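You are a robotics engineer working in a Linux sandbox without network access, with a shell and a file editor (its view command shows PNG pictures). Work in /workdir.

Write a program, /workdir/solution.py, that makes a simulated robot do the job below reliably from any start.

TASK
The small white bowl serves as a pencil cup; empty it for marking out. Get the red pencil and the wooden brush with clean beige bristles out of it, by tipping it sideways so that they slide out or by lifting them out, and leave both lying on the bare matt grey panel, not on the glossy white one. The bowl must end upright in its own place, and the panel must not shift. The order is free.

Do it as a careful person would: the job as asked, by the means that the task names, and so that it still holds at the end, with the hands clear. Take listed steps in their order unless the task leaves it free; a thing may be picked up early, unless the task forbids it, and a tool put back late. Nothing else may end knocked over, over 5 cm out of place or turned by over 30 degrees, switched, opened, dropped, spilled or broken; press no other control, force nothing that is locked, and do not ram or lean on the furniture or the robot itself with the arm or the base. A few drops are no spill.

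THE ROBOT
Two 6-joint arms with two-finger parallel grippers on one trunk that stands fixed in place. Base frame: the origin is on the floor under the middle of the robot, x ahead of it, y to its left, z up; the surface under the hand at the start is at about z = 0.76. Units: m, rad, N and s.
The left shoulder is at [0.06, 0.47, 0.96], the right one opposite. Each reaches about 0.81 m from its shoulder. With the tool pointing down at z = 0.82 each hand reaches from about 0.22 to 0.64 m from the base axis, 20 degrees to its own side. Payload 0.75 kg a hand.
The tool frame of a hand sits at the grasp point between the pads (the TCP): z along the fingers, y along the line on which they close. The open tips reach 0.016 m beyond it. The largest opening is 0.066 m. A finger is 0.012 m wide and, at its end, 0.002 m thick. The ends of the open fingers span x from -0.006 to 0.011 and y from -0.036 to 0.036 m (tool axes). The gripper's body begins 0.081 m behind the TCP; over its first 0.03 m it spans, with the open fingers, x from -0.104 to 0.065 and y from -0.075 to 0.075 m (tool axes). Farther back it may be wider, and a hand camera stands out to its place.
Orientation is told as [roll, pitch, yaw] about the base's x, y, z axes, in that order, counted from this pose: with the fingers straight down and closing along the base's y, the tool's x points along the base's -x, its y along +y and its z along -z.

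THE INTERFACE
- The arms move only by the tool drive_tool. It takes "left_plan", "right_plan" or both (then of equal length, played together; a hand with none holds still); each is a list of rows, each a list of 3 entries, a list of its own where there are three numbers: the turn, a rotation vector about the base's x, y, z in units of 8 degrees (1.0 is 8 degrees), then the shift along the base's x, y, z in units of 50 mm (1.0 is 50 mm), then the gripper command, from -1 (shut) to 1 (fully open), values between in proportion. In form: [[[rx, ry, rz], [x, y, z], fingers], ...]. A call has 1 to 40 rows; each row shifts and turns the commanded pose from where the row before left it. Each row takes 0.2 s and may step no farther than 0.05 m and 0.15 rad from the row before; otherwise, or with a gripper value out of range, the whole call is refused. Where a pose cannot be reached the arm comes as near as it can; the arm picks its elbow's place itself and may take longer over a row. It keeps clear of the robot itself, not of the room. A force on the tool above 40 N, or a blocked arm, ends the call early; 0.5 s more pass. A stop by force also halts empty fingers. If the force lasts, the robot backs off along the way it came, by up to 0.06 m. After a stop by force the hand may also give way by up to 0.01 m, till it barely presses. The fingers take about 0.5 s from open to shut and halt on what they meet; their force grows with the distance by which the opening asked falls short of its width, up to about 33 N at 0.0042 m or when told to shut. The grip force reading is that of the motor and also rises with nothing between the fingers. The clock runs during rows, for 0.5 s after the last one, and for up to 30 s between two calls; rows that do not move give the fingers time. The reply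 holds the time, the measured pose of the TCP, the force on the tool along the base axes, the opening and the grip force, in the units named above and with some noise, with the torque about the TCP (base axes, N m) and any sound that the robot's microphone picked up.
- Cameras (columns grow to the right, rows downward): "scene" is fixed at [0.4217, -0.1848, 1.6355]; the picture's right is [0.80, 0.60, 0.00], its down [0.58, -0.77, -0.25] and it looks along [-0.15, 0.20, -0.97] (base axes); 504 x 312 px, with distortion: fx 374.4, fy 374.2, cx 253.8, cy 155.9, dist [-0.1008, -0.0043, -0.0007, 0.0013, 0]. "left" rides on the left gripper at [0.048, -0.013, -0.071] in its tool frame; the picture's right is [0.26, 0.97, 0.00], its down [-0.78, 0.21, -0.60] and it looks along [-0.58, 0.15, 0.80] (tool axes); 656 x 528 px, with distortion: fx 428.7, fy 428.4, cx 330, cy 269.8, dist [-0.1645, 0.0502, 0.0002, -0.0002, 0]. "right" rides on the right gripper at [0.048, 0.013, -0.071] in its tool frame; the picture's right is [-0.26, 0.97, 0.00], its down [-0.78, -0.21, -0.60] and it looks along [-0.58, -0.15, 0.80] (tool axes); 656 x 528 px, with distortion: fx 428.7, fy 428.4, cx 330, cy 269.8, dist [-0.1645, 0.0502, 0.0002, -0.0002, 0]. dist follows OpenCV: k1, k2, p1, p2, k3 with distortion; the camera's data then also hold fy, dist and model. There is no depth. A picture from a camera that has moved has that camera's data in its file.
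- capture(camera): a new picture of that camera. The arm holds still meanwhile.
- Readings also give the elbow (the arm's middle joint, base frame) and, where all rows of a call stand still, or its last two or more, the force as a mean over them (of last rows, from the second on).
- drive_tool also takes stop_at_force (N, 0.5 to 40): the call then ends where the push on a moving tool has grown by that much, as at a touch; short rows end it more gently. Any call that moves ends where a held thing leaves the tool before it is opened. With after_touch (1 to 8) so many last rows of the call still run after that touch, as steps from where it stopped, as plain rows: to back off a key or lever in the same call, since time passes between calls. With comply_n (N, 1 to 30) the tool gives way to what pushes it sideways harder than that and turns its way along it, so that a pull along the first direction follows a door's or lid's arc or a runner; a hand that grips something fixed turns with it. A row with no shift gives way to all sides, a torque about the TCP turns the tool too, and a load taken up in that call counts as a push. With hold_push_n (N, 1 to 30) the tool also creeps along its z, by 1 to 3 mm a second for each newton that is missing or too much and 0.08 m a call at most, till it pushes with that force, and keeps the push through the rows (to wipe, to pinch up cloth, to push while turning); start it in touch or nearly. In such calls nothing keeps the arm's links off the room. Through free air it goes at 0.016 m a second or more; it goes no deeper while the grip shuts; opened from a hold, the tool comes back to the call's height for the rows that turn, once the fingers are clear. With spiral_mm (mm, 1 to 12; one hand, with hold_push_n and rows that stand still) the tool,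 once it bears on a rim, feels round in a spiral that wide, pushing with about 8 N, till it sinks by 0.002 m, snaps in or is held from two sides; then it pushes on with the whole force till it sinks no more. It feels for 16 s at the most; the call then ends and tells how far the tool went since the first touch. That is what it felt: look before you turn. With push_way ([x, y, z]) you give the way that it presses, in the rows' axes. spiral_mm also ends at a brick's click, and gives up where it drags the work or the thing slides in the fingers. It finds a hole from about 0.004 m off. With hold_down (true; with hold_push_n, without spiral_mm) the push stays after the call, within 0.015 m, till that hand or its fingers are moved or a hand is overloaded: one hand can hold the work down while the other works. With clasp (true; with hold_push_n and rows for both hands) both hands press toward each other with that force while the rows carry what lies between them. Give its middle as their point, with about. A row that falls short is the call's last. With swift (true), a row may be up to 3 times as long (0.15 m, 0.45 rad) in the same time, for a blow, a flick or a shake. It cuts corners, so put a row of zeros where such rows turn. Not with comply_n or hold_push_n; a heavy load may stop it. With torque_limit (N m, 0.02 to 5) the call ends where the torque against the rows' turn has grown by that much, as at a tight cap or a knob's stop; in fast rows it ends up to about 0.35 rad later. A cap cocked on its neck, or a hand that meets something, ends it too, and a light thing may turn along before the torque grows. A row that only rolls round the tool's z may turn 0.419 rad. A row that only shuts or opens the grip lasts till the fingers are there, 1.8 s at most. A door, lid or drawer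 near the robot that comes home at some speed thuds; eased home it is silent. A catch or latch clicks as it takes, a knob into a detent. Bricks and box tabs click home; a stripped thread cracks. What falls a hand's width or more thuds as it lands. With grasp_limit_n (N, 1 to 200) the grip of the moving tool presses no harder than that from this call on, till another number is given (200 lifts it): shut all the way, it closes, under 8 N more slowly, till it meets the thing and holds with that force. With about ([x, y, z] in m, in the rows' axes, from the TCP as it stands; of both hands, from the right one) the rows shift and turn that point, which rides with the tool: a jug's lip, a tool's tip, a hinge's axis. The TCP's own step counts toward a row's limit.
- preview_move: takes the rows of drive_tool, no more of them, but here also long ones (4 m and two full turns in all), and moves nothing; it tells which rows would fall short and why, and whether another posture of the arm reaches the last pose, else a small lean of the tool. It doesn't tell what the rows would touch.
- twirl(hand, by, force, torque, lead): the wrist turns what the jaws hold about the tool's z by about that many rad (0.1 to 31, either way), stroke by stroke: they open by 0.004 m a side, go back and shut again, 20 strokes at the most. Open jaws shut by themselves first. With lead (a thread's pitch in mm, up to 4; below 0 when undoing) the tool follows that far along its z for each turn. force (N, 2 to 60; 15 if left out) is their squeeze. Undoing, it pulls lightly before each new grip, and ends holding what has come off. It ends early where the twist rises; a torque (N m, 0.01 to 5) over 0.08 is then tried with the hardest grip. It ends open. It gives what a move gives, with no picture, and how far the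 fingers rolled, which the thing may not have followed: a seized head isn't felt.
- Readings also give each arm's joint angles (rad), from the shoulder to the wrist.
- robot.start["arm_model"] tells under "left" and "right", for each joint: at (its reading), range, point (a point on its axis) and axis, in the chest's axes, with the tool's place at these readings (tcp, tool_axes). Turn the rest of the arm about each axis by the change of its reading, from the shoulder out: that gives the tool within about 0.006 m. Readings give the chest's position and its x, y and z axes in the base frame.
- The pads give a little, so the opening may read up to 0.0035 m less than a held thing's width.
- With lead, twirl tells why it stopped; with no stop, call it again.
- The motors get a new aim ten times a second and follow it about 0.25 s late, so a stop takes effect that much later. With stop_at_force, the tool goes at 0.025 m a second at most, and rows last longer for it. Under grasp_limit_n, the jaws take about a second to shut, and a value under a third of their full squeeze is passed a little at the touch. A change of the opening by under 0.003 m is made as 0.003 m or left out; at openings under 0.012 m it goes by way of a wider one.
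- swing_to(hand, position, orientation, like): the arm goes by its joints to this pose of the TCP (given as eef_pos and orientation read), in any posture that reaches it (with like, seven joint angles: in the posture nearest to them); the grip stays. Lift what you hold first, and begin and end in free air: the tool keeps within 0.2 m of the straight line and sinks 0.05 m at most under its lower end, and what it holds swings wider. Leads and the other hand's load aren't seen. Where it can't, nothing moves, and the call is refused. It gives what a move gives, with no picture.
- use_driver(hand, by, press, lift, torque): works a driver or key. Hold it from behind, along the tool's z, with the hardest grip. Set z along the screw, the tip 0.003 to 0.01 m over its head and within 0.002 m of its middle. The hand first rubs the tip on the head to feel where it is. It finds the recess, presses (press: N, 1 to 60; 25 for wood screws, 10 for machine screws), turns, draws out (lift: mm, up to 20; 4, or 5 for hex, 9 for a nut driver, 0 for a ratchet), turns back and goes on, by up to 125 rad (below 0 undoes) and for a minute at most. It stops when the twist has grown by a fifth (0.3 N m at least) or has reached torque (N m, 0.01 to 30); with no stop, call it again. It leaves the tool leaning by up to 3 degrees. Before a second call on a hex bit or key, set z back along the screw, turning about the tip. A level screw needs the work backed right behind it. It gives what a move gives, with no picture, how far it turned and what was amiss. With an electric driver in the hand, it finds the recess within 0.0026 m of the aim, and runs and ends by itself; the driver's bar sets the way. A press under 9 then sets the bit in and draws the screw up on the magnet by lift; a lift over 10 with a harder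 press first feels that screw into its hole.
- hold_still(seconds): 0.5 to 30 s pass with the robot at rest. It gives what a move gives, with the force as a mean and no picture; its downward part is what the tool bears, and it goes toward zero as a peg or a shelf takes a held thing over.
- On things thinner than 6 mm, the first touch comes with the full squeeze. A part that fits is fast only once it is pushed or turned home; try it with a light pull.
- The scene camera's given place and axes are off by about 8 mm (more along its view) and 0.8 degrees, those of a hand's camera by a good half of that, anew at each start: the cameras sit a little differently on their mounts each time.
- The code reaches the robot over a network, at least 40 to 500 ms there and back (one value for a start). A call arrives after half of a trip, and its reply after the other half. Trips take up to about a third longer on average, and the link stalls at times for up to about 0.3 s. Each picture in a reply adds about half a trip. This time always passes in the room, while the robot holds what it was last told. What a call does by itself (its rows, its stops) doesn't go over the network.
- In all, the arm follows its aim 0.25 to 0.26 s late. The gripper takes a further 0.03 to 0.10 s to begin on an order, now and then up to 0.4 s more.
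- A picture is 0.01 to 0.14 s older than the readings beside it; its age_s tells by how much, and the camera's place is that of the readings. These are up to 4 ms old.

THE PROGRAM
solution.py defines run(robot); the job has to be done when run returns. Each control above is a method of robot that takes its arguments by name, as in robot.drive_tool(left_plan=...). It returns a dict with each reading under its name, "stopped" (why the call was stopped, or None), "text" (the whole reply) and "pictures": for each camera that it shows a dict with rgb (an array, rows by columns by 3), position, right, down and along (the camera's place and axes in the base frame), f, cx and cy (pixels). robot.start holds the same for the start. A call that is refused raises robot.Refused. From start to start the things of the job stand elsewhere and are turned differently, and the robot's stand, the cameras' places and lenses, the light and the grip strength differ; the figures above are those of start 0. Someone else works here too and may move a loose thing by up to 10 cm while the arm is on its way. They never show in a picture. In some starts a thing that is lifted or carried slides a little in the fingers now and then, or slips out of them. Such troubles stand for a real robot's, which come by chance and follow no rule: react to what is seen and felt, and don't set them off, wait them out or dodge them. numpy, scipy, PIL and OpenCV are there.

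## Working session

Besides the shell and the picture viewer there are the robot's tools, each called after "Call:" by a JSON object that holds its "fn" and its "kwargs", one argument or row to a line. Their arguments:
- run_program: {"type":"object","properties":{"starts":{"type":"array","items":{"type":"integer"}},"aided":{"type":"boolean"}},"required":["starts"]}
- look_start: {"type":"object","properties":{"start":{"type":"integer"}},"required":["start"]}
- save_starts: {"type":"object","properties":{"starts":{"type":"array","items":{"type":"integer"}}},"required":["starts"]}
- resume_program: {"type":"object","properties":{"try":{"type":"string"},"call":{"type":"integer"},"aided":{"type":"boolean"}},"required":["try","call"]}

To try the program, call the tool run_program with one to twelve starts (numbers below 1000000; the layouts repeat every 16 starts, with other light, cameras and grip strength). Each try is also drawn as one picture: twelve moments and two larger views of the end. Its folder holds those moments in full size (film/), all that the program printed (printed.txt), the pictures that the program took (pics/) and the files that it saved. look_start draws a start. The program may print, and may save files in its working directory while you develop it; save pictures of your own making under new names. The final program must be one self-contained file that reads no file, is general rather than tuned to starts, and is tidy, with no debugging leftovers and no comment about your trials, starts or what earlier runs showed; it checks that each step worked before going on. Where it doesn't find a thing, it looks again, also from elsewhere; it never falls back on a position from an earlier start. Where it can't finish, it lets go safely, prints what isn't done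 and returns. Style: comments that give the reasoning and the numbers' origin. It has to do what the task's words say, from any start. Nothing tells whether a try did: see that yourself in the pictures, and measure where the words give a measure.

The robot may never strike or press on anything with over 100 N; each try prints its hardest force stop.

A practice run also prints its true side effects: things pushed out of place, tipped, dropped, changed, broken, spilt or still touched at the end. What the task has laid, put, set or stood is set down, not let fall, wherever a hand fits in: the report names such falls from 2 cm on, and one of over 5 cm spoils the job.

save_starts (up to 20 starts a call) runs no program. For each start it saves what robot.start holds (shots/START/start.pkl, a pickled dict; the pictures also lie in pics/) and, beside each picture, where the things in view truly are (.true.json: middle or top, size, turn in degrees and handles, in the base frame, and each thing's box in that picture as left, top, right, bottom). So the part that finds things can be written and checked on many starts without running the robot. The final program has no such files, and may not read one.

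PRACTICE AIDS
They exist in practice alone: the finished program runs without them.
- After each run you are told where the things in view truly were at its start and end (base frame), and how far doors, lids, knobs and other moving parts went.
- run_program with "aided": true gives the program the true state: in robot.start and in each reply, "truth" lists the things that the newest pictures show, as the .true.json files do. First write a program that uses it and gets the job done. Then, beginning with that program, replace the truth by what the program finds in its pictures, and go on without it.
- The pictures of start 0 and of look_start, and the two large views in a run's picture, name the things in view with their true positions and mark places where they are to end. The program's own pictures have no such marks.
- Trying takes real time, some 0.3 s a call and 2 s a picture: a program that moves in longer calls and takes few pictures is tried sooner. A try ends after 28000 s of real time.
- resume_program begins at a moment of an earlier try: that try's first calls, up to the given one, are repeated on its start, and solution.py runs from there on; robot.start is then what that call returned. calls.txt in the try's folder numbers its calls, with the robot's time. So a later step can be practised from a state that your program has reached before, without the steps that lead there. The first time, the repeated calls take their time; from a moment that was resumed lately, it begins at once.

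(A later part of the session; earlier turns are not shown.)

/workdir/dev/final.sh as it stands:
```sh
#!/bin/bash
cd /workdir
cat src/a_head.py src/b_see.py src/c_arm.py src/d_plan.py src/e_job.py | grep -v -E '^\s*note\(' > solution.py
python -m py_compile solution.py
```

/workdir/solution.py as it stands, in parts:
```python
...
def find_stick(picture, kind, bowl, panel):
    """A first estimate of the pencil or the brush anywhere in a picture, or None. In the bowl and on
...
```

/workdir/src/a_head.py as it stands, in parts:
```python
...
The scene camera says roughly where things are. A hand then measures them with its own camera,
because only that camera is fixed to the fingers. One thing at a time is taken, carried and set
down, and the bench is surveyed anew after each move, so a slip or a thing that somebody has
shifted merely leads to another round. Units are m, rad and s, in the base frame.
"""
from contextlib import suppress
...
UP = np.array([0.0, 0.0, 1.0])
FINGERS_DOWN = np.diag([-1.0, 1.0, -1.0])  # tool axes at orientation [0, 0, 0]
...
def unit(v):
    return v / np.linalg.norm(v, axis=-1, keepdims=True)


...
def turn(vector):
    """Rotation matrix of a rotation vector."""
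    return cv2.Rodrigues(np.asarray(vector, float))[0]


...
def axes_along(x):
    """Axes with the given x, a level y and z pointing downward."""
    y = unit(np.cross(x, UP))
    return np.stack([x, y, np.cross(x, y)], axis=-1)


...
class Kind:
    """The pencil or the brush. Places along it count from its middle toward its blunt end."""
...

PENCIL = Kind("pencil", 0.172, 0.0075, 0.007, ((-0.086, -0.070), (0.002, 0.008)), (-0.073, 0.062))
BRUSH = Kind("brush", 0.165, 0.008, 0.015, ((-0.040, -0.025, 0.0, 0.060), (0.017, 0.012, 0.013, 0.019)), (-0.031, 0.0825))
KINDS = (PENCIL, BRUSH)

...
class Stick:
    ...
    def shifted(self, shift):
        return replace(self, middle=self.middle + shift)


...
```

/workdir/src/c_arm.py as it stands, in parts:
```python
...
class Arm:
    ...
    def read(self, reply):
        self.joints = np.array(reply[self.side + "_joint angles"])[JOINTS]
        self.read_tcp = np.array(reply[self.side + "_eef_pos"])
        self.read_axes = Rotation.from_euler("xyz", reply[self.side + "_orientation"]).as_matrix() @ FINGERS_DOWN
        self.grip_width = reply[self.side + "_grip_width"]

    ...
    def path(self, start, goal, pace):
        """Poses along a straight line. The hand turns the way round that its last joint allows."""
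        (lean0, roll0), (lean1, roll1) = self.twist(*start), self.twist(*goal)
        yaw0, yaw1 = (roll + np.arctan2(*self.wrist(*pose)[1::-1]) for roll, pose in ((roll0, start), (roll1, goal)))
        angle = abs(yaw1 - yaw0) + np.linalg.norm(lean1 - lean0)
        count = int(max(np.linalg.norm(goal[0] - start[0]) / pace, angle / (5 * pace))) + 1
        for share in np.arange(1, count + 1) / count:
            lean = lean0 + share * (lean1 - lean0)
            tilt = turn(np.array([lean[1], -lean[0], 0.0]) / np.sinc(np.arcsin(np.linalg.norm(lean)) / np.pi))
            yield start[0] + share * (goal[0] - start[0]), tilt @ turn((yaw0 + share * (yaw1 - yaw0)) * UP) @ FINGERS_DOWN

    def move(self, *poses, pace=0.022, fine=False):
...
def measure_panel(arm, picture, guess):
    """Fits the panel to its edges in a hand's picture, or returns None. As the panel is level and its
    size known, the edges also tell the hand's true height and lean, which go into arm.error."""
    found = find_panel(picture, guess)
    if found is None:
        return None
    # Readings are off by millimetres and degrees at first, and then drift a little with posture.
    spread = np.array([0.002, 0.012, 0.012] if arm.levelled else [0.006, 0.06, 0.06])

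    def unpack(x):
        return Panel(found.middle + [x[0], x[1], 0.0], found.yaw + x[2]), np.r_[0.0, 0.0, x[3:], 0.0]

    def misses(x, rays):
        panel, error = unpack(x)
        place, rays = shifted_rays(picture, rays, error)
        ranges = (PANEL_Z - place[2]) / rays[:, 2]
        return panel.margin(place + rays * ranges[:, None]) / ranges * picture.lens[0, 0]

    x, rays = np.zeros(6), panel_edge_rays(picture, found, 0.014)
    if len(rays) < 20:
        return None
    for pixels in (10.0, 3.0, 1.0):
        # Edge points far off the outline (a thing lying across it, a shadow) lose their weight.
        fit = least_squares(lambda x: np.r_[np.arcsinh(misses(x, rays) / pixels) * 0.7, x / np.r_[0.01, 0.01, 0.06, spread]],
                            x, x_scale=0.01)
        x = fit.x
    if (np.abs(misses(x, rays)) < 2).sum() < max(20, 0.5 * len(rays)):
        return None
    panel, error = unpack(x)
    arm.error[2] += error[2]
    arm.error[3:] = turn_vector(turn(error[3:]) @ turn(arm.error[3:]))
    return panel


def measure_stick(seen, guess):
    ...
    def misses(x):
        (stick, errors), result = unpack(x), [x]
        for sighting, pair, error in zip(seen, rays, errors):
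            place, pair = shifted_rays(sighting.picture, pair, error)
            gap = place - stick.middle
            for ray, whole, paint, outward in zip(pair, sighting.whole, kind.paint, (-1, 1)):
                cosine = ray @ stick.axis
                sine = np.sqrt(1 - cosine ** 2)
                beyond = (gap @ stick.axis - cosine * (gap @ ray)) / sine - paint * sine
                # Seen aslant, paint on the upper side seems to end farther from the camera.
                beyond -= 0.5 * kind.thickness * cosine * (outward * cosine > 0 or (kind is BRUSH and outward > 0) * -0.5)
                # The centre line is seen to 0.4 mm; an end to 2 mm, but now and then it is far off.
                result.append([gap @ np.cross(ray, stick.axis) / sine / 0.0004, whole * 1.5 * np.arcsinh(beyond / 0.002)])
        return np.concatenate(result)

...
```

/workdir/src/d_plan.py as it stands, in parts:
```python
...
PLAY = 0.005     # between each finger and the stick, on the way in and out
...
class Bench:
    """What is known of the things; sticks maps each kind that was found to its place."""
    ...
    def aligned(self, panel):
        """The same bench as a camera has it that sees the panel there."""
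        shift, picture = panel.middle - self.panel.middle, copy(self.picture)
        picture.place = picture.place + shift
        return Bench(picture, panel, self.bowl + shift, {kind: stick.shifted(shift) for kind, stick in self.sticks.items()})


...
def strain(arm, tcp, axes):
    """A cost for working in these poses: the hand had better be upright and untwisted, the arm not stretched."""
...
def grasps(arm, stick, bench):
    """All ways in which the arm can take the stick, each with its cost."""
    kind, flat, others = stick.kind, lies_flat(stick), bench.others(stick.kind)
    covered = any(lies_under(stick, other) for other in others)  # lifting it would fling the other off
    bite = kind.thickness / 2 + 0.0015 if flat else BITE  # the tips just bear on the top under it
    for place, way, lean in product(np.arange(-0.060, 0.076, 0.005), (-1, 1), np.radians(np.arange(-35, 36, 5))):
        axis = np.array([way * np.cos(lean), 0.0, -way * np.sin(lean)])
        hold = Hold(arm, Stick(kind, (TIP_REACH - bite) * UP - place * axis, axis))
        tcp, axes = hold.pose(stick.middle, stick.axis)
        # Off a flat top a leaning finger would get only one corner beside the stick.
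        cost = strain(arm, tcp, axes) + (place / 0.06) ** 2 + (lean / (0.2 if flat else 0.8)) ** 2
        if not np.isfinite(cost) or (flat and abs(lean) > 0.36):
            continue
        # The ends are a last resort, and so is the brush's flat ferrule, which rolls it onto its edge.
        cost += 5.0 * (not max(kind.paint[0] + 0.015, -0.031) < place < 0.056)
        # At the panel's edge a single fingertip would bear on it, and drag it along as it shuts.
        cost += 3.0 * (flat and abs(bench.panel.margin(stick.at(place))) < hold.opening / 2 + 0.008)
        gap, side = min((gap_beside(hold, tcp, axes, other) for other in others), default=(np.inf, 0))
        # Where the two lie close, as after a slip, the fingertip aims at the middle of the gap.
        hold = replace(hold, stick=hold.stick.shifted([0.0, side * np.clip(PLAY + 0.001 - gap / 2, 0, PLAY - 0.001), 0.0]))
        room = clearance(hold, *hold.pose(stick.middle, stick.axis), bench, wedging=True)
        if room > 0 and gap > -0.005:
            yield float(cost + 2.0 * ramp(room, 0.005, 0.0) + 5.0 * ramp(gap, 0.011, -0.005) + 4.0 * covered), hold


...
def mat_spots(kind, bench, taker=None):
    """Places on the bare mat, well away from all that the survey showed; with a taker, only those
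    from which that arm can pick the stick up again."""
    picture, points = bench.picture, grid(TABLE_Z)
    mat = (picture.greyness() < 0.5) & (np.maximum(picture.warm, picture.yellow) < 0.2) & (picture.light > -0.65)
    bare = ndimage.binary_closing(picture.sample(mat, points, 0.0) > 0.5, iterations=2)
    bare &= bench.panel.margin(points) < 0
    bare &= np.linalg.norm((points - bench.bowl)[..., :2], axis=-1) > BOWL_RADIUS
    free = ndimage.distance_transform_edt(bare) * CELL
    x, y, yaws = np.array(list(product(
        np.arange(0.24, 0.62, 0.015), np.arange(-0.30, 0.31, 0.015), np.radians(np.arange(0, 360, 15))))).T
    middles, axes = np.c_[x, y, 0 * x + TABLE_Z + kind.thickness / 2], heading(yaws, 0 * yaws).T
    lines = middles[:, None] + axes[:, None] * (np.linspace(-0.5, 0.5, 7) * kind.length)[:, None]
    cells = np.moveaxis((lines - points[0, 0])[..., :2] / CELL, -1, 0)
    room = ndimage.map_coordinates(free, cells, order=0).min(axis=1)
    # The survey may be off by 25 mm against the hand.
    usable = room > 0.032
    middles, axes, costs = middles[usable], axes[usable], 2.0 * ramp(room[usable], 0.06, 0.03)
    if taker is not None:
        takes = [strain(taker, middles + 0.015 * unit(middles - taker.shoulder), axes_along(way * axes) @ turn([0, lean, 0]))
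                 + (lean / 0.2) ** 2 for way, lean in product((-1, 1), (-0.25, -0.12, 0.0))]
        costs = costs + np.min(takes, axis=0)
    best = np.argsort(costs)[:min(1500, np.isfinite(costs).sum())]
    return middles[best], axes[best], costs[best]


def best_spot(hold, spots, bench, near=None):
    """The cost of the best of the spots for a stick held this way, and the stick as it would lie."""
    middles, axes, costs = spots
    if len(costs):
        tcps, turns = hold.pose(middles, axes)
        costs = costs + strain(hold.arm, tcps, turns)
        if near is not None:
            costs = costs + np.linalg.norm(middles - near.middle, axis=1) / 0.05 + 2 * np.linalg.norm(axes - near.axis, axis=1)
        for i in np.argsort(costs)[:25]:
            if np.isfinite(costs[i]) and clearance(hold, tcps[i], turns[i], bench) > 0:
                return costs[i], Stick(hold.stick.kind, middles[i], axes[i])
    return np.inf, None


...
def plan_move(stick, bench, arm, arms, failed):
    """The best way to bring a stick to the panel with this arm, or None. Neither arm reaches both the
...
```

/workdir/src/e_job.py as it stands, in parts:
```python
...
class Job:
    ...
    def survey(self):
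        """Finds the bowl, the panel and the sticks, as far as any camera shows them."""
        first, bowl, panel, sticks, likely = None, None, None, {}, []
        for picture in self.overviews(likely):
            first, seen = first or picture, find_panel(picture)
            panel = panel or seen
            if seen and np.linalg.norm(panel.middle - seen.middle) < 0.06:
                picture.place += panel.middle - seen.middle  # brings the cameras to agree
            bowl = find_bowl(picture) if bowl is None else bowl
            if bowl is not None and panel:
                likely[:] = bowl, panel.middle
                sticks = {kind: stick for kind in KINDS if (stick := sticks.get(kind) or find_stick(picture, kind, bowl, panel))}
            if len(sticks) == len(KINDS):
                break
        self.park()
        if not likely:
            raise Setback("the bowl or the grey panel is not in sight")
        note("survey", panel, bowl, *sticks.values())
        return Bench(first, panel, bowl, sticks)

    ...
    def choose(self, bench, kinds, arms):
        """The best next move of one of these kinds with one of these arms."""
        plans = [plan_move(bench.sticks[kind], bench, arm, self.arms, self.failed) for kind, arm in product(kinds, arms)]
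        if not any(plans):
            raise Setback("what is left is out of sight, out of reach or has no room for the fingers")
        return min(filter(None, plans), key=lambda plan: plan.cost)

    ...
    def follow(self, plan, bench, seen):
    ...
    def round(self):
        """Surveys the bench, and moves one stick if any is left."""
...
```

```bash
cd /workdir && python - <<'EOF'
def sub(path, old, new):
    s=open(path).read(); assert s.count(old)==1,(path,old,s.count(old)); open(path,'w').write(s.replace(old,new))
sub('src/a_head.py','''PENCIL = Kind("pencil", 0.172, 0.0075, 0.007, ((-0.086, -0.070), (0.002, 0.008)), (-0.073, 0.062))
BRUSH = Kind("brush", 0.165, 0.008, 0.015, ((-0.040, -0.025, 0.0, 0.060), (0.017, 0.012, 0.013, 0.019)), (-0.031, 0.0825))
''','''PENCIL = Kind("pencil", length=0.172, thickness=0.0075, gripped=0.007,
              widths=((-0.086, -0.070), (0.002, 0.008)), paint=(-0.073, 0.062))
BRUSH = Kind("brush", length=0.165, thickness=0.008, gripped=0.015,
             widths=((-0.040, -0.025, 0.0, 0.060), (0.017, 0.012, 0.013, 0.019)), paint=(-0.031, 0.0825))
''')
sub('src/c_arm.py','''            yield start[0] + share * (goal[0] - start[0]), tilt @ turn((yaw0 + share * (yaw1 - yaw0)) * UP) @ FINGERS_DOWN
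''','''            yaw = yaw0 + share * (yaw1 - yaw0)
            yield start[0] + share * (goal[0] - start[0]), tilt @ turn(yaw * UP) @ FINGERS_DOWN
''')
sub('src/c_arm.py','''    # Readings are off by millimetres and degrees at first, and then drift a little with posture.
    spread = np.array([0.002, 0.012, 0.012] if arm.levelled else [0.006, 0.06, 0.06])
''','''    # The unknowns' likely sizes: the panel's shift and yaw, then the hand's height and lean.
    # Readings are off by millimetres and degrees at first, and then drift a little with posture.
    sizes = np.r_[0.01, 0.01, 0.06, [0.002, 0.012, 0.012] if arm.levelled else [0.006, 0.06, 0.06]]
''')
sub('src/c_arm.py','''        fit = least_squares(lambda x: np.r_[np.arcsinh(misses(x, rays) / pixels) * 0.7, x / np.r_[0.01, 0.01, 0.06, spread]],
                            x, x_scale=0.01)
        x = fit.x
''','''        x = least_squares(lambda x: np.r_[0.7 * np.arcsinh(misses(x, rays) / pixels), x / sizes], x, x_scale=0.01).x
''')
sub('src/c_arm.py','''                # Seen aslant, paint on the upper side seems to end farther from the camera.
                beyond -= 0.5 * kind.thickness * cosine * (outward * cosine > 0 or (kind is BRUSH and outward > 0) * -0.5)
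                # The centre line is seen to 0.4 mm; an end to 2 mm, but now and then it is far off.
                result.append([gap @ np.cross(ray, stick.axis) / sine / 0.0004, whole * 1.5 * np.arcsinh(beyond / 0.002)])
''','''                # Seen aslant, the paint's far end shows by its upper edge, and the handle's butt by its lower.
                edge = 1.0 if outward * cosine > 0 else -0.5 if kind is BRUSH and outward > 0 else 0.0
                beyond -= 0.5 * kind.thickness * cosine * edge
                # The centre line is seen to 0.4 mm; an end to 2 mm, but now and then it is far off.
                beside = gap @ np.cross(ray, stick.axis) / sine
                result.append([beside / 0.0004, whole * 1.5 * np.arcsinh(beyond / 0.002)])
''')
sub('src/d_plan.py','''        return Bench(picture, panel, self.bowl + shift, {kind: stick.shifted(shift) for kind, stick in self.sticks.items()})
''','''        sticks = {kind: stick.shifted(shift) for kind, stick in self.sticks.items()}
        return Bench(picture, panel, self.bowl + shift, sticks)
''')
sub('src/d_plan.py','''        hold = replace(hold, stick=hold.stick.shifted([0.0, side * np.clip(PLAY + 0.001 - gap / 2, 0, PLAY - 0.001), 0.0]))
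''','''        aside = side * np.clip(PLAY + 0.001 - gap / 2, 0, PLAY - 0.001)
        hold = replace(hold, stick=hold.stick.shifted([0.0, aside, 0.0]))
''')
sub('src/d_plan.py','''        takes = [strain(taker, middles + 0.015 * unit(middles - taker.shoulder), axes_along(way * axes) @ turn([0, lean, 0]))
                 + (lean / 0.2) ** 2 for way, lean in product((-1, 1), (-0.25, -0.12, 0.0))]
''','''        tcps = middles + 0.015 * unit(middles - taker.shoulder)  # with some reach to spare
        takes = [strain(taker, tcps, axes_along(way * axes) @ turn([0, lean, 0])) + (lean / 0.2) ** 2
                 for way, lean in product((-1, 1), (-0.25, -0.12, 0.0))]
''')
sub('src/d_plan.py','''        if near is not None:
            costs = costs + np.linalg.norm(middles - near.middle, axis=1) / 0.05 + 2 * np.linalg.norm(axes - near.axis, axis=1)
''','')
sub('src/d_plan.py','def best_spot(hold, spots, bench, near=None):','def best_spot(hold, spots, bench):')
sub('src/e_job.py','''                sticks = {kind: stick for kind in KINDS if (stick := sticks.get(kind) or find_stick(picture, kind, bowl, panel))}
''','''                sticks = {kind: stick for kind in KINDS
                          if (stick := sticks.get(kind) or find_stick(picture, kind, bowl, panel))}
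''')
sub('src/e_job.py','''        plans = [plan_move(bench.sticks[kind], bench, arm, self.arms, self.failed) for kind, arm in product(kinds, arms)]
''','''        plans = [plan_move(bench.sticks[kind], bench, arm, self.arms, self.failed)
                 for kind, arm in product(kinds, arms)]
''')
EOF
sed -n '/^def mat_spots/,/^def best_spot/p' src/d_plan.py; dev/final.sh; python - <<'EOF'
import ast,re
src=open('/workdir/solution.py').read(); t=ast.parse(src)
names=[n.name for n in ast.walk(t) if isinstance(n,(ast.FunctionDef,ast.ClassDef))]+[a.asname or a.name for n in t.body if isinstance(n,(ast.Import,ast.ImportFrom)) for a in n.names]+[x.id for n in t.body if isinstance(n,ast.Assign) for x in n.targets if isinstance(x,ast.Name)]
print([n for n in names if len(re.findall(r'\b'+n+r'\b',src))<2])
print([a for a in set(re.findall(r'self\.(\w+)',src)) if len(re.findall(r'\.'+a+r'\b',src))<2 and 'def '+a not in src and a+':' not in src])
EOF
sed -n '/^# -* the job/,$p' solution.py; grep -n -B3 -A1 '^# ------' solution.py
```

```text
def mat_spots(kind, bench, taker=None):
    """Places on the bare mat, well away from all that the survey showed; with a taker, only those
    from which that arm can pick the stick up again."""
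    picture, points = bench.picture, grid(TABLE_Z)
    mat = (picture.greyness() < 0.5) & (np.maximum(picture.warm, picture.yellow) < 0.2) & (picture.light > -0.65)
    bare = ndimage.binary_closing(picture.sample(mat, points, 0.0) > 0.5, iterations=2)
    bare &= bench.panel.margin(points) < 0
    bare &= np.linalg.norm((points - bench.bowl)[..., :2], axis=-1) > BOWL_RADIUS
    free = ndimage.distance_transform_edt(bare) * CELL
    x, y, yaws = np.array(list(product(
        np.arange(0.24, 0.62, 0.015), np.arange(-0.30, 0.31, 0.015), np.radians(np.arange(0, 360, 15))))).T
    middles, axes = np.c_[x, y, 0 * x + TABLE_Z + kind.thickness / 2], heading(yaws, 0 * yaws).T
    lines = middles[:, None] + axes[:, None] * (np.linspace(-0.5, 0.5, 7) * kind.length)[:, None]
    cells = np.moveaxis((lines - points[0, 0])[..., :2] / CELL, -1, 0)
    room = ndimage.map_coordinates(free, cells, order=0).min(axis=1)
    # The survey may be off by 25 mm against the hand.
    usable = room > 0.032
    middles, axes, costs = middles[usable], axes[usable], 2.0 * ramp(room[usable], 0.06, 0.03)
    if taker is not None:
        tcps = middles + 0.015 * unit(middles - taker.shoulder)  # with some reach to spare
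        takes = [strain(taker, tcps, axes_along(way * axes) @ turn([0, lean, 0])) + (lean / 0.2) ** 2
                 for way, lean in product((-1, 1), (-0.25, -0.12, 0.0))]
        costs = costs + np.min(takes, axis=0)
    best = np.argsort(costs)[:min(1500, np.isfinite(costs).sum())]
    return middles[best], axes[best], costs[best]


def best_spot(hold, spots, bench):
[]
[]
# ---------------------------------------------------------------------------- the job

ROUNDS = 14  # two moves do the job; the rest are for hand-overs, slips and things that were moved


def viewpoint(arm, target, yaw, distance, aside=0.0):
    """A pose, as upright and as near this yaw as the arm allows, from which its camera sees the
    target midway between the fingertips, or that far aside."""
    sight = unit(TIP_REACH * UP - arm.mount)
    outward = unit((target - arm.shoulder) * [1, 1, 0])
    options = product(np.radians(np.arange(-180, 180, 15)), np.radians(np.arange(-20, 41, 5)))
    for swing, lean in sorted(options, key=lambda option: abs(option[0]) + 2 * abs(option[1])):
        axes = turn(lean * np.cross(outward, UP)) @ turn((yaw + swing) * UP) @ FINGERS_DOWN
        tcp = target - axes @ (arm.mount + distance * sight + [0.0, aside, 0.0])
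        back = -axes @ sight
        tcp = tcp + back * max(CARRY_Z + 0.015 - tcp[2], 0.0) / back[2]  # the tips stay over all things
        if arm.reaches(tcp, axes, spare=0.005):
            return tcp, axes
    raise Setback(f"the {arm.side} hand cannot look at {np.round(target, 2)}")


def yaw_of(hold, stick):
    """The hand's yaw when it holds the stick at this place."""
    axes = hold.pose(stick.middle, stick.axis)[1]
    return np.arctan2(-axes[0, 1], axes[1, 1])


def inspect_panel(arm, bench, yaw):
    """Measures the panel with this hand, which also tells how the hand truly stands."""
    panel = bench.panel
    for _ in range(1 if arm.levelled else 2):
        arm.move(viewpoint(arm, panel.middle, yaw, 0.29))
        panel = measure_panel(arm, arm.look(), panel)
        if panel is None:
            raise Setback("the hand does not see the panel where it was")
        arm.levelled = True
    return bench.aligned(panel)


def inspect_sticks(arm, bench, kind, yaw):
    """Measures the stick and what is near it. The first picture centres it between the fingers;
    two more, 6 cm apart, give its height. Returns the bench and each stick's sightings."""
    sticks, bowls = dict(bench.sticks), []
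    seen = {each: [] for each, stick in sticks.items() if stick_distance(stick.line(), sticks[kind]).min() < 0.06}
    for distance, aside in ((0.24, 0.0), (0.20, -0.03), (0.20, 0.03)):
        arm.move(viewpoint(arm, sticks[kind].middle, yaw, distance, aside))
        picture = arm.look()
        for each in seen:
            sighting = sight_stick(picture, sticks[each])
            if sighting:
                seen[each].append(sighting)
                sticks[each], _ = measure_stick(seen[each], bench.sticks[each])
            elif each is kind:
                raise Setback(f"the hand does not see the {kind.name} where it was")
        bowls.append(find_bowl(picture, bench.bowl))
    bowls = [bowl for bowl in bowls if bowl is not None]
    return replace(bench, sticks=sticks, bowl=np.mean(bowls, axis=0) if bowls else bench.bowl), seen


def close_in(hold, bench, seen):
    """Measures the stick twice more with the hand turned as it will grip, since the hand's error
    changes by up to a centimetre with its posture. Ends straight before the grasp."""
    arm, stick = hold.arm, bench.sticks[hold.stick.kind]
    tcp, axes = hold.pose(stick.middle, stick.axis)
    offsets = np.array([[0.0, 0.025 * np.sign(arm.mount[1]), -0.075], [0.0, 0.0, -0.035]])
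    # The fingers stay wide open for these looks, so beside the bowl they are taken from farther back.
    while min(clearance(hold, tcp + axes @ offset, axes, bench, FULL_OPENING) for offset in offsets) < 0.002:
        offsets[:, 2] -= 0.01
    for offset in offsets:
        tcp, axes = hold.pose(stick.middle, stick.axis)
        arm.move((arm.within_reach(tcp + axes @ offset, axes), axes), pace=0.015)
        sighting = sight_stick(arm.look(), stick)
        if sighting is None:
            raise Setback(f"the {stick.kind.name} is no longer under the hand")
        seen = seen + [sighting]
        stick, misfit = measure_stick(seen, bench.sticks[stick.kind])
        if misfit > 10:
            raise Setback(f"the {stick.kind.name} has moved")
    return stick


def ease_off(arm, aim):
    """A hand that has stopped short of its aim bears on the panel, and its fingers would drag that along
    as they open or shut. The least step upward that the shoulder follows takes the load off."""
    if arm.tcp[2] > aim[2] + 0.0012:
        arm.move((arm.tcp + 0.0025 * UP, arm.axes), fine=True)


def take(hold, stick, panel):
    """Grips the stick, and returns the hold as it turned out."""
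    arm = hold.arm
    tcp, axes = hold.pose(stick.middle, stick.axis)
    arm.grip(hold.opening)
    arm.approach(tcp, axes, axes[:, 2], (0.02, 0.006, 0.0))
    if lies_flat(stick) and panel.margin(tcp) > -hold.opening / 2:
        ease_off(arm, tcp)
    arm.grip(0.0)
    if not arm.holding:
        raise Setback(f"the fingers missed the {stick.kind.name}")
    if arm.grip_width > stick.kind.gripped + 0.003:
        arm.grip(arm.grip_width + PLAY)
        raise Setback(f"the fingers caught more than the {stick.kind.name}")
    middle = (stick.middle - arm.tcp) @ arm.axes * [1, 0, 1]  # the fingers have centred it
    return replace(hold, stick=Stick(stick.kind, middle, unit(stick.axis @ arm.axes * [1, 0, 1])))


def carry(hold, spot):
    """Up till the stick is out of the bowl, then level and over to above the spot."""
    arm = hold.arm
    stick = hold.placed(arm.tcp, arm.axes)
    lift = UP * max(RIM_Z + 0.015 - stick.line(2)[:, 2].min(), 0.0)
    lift += 0.025 * stick.axis[2] * stick.axis  # its lower end draws back from the bowl's wall
    arm.move((arm.within_reach(arm.tcp + lift, arm.axes), arm.axes), pace=0.012, fine=True)
    poses = [hold.pose(np.r_[place.middle[:2], CARRY_Z], unit(place.axis * [1, 1, 0])) for place in (stick, spot)]
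    arm.move(*[(arm.within_reach(tcp, axes), axes) for tcp, axes in poses], pace=0.018)
    if not arm.holding:
        raise Setback(f"the {stick.kind.name} has slipped out")


def lay(hold, spot, floor):
    """Sets the stick down. The fingertips stay 4 mm over the floor, or they might drag the panel."""
    arm = hold.arm
    tcp, axes = hold.pose(spot.middle, spot.axis)
    tips = tcp + gripper_points(0.01)[0] @ axes.T
    tcp = tcp + UP * max(floor + 0.004 - tips[:, 2].min(), 0.0)
    arm.move((arm.within_reach(tcp + 0.03 * UP, axes), axes), pace=0.015)
    arm.approach(tcp, axes, -UP, (0.015, 0.005, 0.0))
    if not arm.holding:
        raise Setback(f"the {spot.kind.name} has slipped out")
    ease_off(arm, tcp)
    arm.grip(hold.opening)
    arm.move((arm.within_reach(arm.tcp - 0.03 * axes[:, 2], axes), axes), pace=0.01, fine=True)


class Job:
    def __init__(self, robot):
        self.robot = robot
        self.troubles = (Setback, robot.Refused, ValueError)  # the last is a fit that breaks down
        self.arms = [Arm(robot, side) for side in ("left", "right")]
        self.left = list(KINDS)
        self.laid = {}             # what a hand has set down on the panel, and where; not what fell there
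        self.scene_shift = np.zeros(3)
        self.taken = None          # the last hold, and the place that its stick came from
        self.failed = []           # the planned holds that came to nothing

    def park(self):
        for arm in self.arms:
            arm.rise(CARRY_Z + 0.04)
        for arm in self.arms:
            arm.park()

    def overviews(self, likely):
        """The scene camera's picture and then, for as long as more are wanted, the hands' from above:
        first of the likely places, which the caller fills in as it finds them, then of the whole bench."""
        self.park()
        picture = Picture(self.robot.capture(camera="scene")["pictures"]["scene"])
        picture.place += self.scene_shift
        yield picture
        for arm in self.arms:
            side = np.sign(arm.shoulder[1])
            for x, y in [place[:2] for place in likely] + [(0.50, 0.20 * side), (0.32, 0.22 * side), (0.32, 0.0)]:
                with suppress(Setback):
                    arm.move(viewpoint(arm, np.array([x, y, TABLE_Z]), 0.0, 0.36))
                    yield arm.look()
            arm.park()

    def survey(self):
        """Finds the bowl, the panel and the sticks, as far as any camera shows them."""
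        first, bowl, panel, sticks, likely = None, None, None, {}, []
        for picture in self.overviews(likely):
            first, seen = first or picture, find_panel(picture)
            panel = panel or seen
            if seen and np.linalg.norm(panel.middle - seen.middle) < 0.06:
                picture.place += panel.middle - seen.middle  # brings the cameras to agree
            bowl = find_bowl(picture) if bowl is None else bowl
            if bowl is not None and panel:
                likely[:] = bowl, panel.middle
                sticks = {kind: stick for kind in KINDS
                          if (stick := sticks.get(kind) or find_stick(picture, kind, bowl, panel))}
            if len(sticks) == len(KINDS):
                break
        self.park()
        if not likely:
            raise Setback("the bowl or the grey panel is not in sight")
        return Bench(first, panel, bowl, sticks)

    def take_stock(self):
        """Surveys the bench. A stick is done if it was set down by hand and is now seen
        on the panel, and not across the other."""
        bench = self.survey()
        done = [kind for kind, stick in bench.sticks.items()
                if kind in self.laid and lies_on(stick, bench.panel)
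                and all(stick_distance(stick.line(50), other).min() > 0 for other in bench.others(kind))]
        self.left = [kind for kind in KINDS if kind not in done]
        return bench

    def choose(self, bench, kinds, arms):
        """The best next move of one of these kinds with one of these arms."""
        plans = [plan_move(bench.sticks[kind], bench, arm, self.arms, self.failed)
                 for kind, arm in product(kinds, arms)]
        if not any(plans):
            raise Setback("what is left is out of sight, out of reach or has no room for the fingers")
        return min(filter(None, plans), key=lambda plan: plan.cost)

    def move_one(self, survey, kinds):
        """Plans a move from the survey, plans it anew from the hand's own measurements, and makes it."""
        plan = self.choose(survey, kinds, self.arms)
        kind, arm = plan.hold.stick.kind, plan.hold.arm
        try:
            bench = inspect_panel(arm, survey, yaw_of(plan.hold, plan.spot))
            # Later plans profit from what the hand tells of the scene camera's error, which is under 4 cm.
            self.scene_shift = np.clip(self.scene_shift + bench.panel.middle - survey.panel.middle, -0.04, 0.04)
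            bench, seen = inspect_sticks(arm, bench, kind, yaw_of(plan.hold, bench.sticks[kind]))
            measured = [each for each in kinds if len(seen.get(each, ())) == len(seen[kind])]
            plan = self.choose(bench, measured, [arm])
            self.follow(plan, bench, seen[plan.hold.stick.kind])
        except self.troubles:
            self.failed.append(plan.hold)
            raise

    def follow(self, plan, bench, seen):
        stick = close_in(plan.hold, bench, seen)
        self.laid.pop(stick.kind, None)
        hold = take(plan.hold, stick, bench.panel)
        self.taken = hold, stick
        carry(hold, plan.spot)
        lay(hold, plan.spot, bench.floor(plan.spot.middle))
        if plan.final:
            self.laid[stick.kind] = plan.spot

    def let_go(self):
        """Puts back what a hand still holds after a setback, or failing that lowers it where it is."""
        for arm in self.arms:
            if arm.holding and self.taken:
                hold, origin = self.taken
                with suppress(*self.troubles):
                    carry(hold, origin)
                    lay(hold, origin.shifted(0.004 * UP), TABLE_Z)
            if arm.holding:
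                arm.sink_and_open()
        self.taken = None

    def round(self):
        """Surveys the bench, and moves one stick if any is left."""
        survey = self.take_stock()
        # One that was laid and is now covered cannot be taken, but it is still in the way.
        bench = replace(survey, sticks={**self.laid, **survey.sticks})
        # One that is done is moved again only if it leaves no room for the other.
        crowded = any(not len(panel_spots(kind, bench, self.arms[0])[0]) for kind in self.left)
        if self.left:
            self.move_one(bench, [kind for kind in survey.sticks if kind in self.left or crowded])

    def run(self):
        for _ in range(ROUNDS):
            try:
                self.let_go()
                self.round()
            except self.troubles as trouble:
                print("Setback:", trouble)
            if not self.left:
                print("The pencil and the brush lie on the grey panel.")
                return
        with suppress(*self.troubles):
            self.let_go()
            self.take_stock()
        print("Not seen lying on the grey panel:", ", ".join(kind.name for kind in self.left) or "nothing")


def run(robot):
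    Job(robot).run()
125-        return (PANEL_HALF - np.abs(self.local(points))).min(axis=-1)
126-
127-
128:# ---------------------------------------------------------------------------- seeing
129-
--
398-    return max(found, key=lambda s: s.length, default=None)
399-
400-
401:# ---------------------------------------------------------------------------- moving
402-
--
646-            self.mount_shift = fit.x
647-
648-
649:# ---------------------------------------------------------------------------- measuring
650-
--
727-    fit = least_squares(misses, np.zeros(6 * len(seen)))
728-    return unpack(fit.x)[0], np.sqrt(2 * fit.cost)
729-
730:# ---------------------------------------------------------------------------- planning
731-
--
966-    return best if best.hold else None
967-
968-
969:# ---------------------------------------------------------------------------- the job
970-
```

```bash
cd /workdir && python - <<'EOF'
def sub(path, old, new):
    s=open(path).read(); assert s.count(old)==1,(path,old,s.count(old)); open(path,'w').write(s.replace(old,new))
sub('src/d_plan.py','''def mat_spots(kind, bench, taker=None):
    """Places on the bare mat, well away from all that the survey showed; with a taker, only those
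    from which that arm can pick the stick up again."""
''','''def mat_spots(kind, bench, taker):
    """Places on the bare mat, well away from all that the survey showed, from which the taking
    arm can pick the stick up again."""
''')
sub('src/d_plan.py','''    if taker is not None:
        tcps = middles + 0.015 * unit(middles - taker.shoulder)  # with some reach to spare
        takes = [strain(taker, tcps, axes_along(way * axes) @ turn([0, lean, 0])) + (lean / 0.2) ** 2
                 for way, lean in product((-1, 1), (-0.25, -0.12, 0.0))]
        costs = costs + np.min(takes, axis=0)
''','''    tcps = middles + 0.015 * unit(middles - taker.shoulder)  # with some reach to spare
    takes = [strain(taker, tcps, axes_along(way * axes) @ turn([0, lean, 0])) + (lean / 0.2) ** 2
             for way, lean in product((-1, 1), (-0.25, -0.12, 0.0))]
    costs = costs + np.min(takes, axis=0)
''')
sub('src/d_plan.py','''# ---------------------------------------------------------------------------- planning
''','''
# ---------------------------------------------------------------------------- planning
''')
sub('src/a_head.py','''because only that camera is fixed to the fingers. One thing at a time is taken, carried and set
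down, and the bench is surveyed anew after each move, so a slip or a thing that somebody has
shifted merely leads to another round. Units are m, rad and s, in the base frame.
''','''because only that camera is fixed to the fingers. One "stick" (pencil or brush) at a time is taken,
carried and set down, and the bench is surveyed anew after each move, so a slip or a thing that
somebody has shifted merely leads to another round. The bowl itself is never gripped.
Units are m, rad and s, in the base frame.
''')
s=open('src/e_job.py').read().replace('self.left','self.pending'); open('src/e_job.py','w').write(s)
sub('src/e_job.py','''class Job:
    def __init__(self, robot):
''','''class Job:
    """Surveys the bench and moves one stick at a time, till both are seen lying on the panel."""

    def __init__(self, robot):
''')
sub('src/e_job.py','''        self.laid = {}             # what a hand has set down on the panel, and where; not what fell there
        self.scene_shift = np.zeros(3)
        self.taken = None          # the last hold, and the place that its stick came from
        self.failed = []           # the planned holds that came to nothing
''','''        self.scene_shift = np.zeros(3)
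        self.laid = {}     # what a hand has set down on the panel, and where; not what fell there
        self.taken = None  # the last hold, and the place that its stick came from
        self.failed = []   # the planned holds that came to nothing
''')
sub('src/e_job.py','''        if misfit > 10:
''','''        if misfit > 10:  # it counts in standard errors, and is about 3 for a stick at rest
''')
sub('src/e_job.py','''    def follow(self, plan, bench, seen):
''','''    def follow(self, plan, bench, seen):
        """Takes the stick, carries it and sets it down; each step raises a Setback if it fails."""
''')
EOF
dev/final.sh; awk 'length>120' solution.py; grep -n -i -E "start ?[0-9]|trial|debug|truth|open\(|pickle" solution.py; cp solution.py dev/final_v1.py
```

```text
605:    def sink_and_open(self):
1212:                arm.sink_and_open()
```

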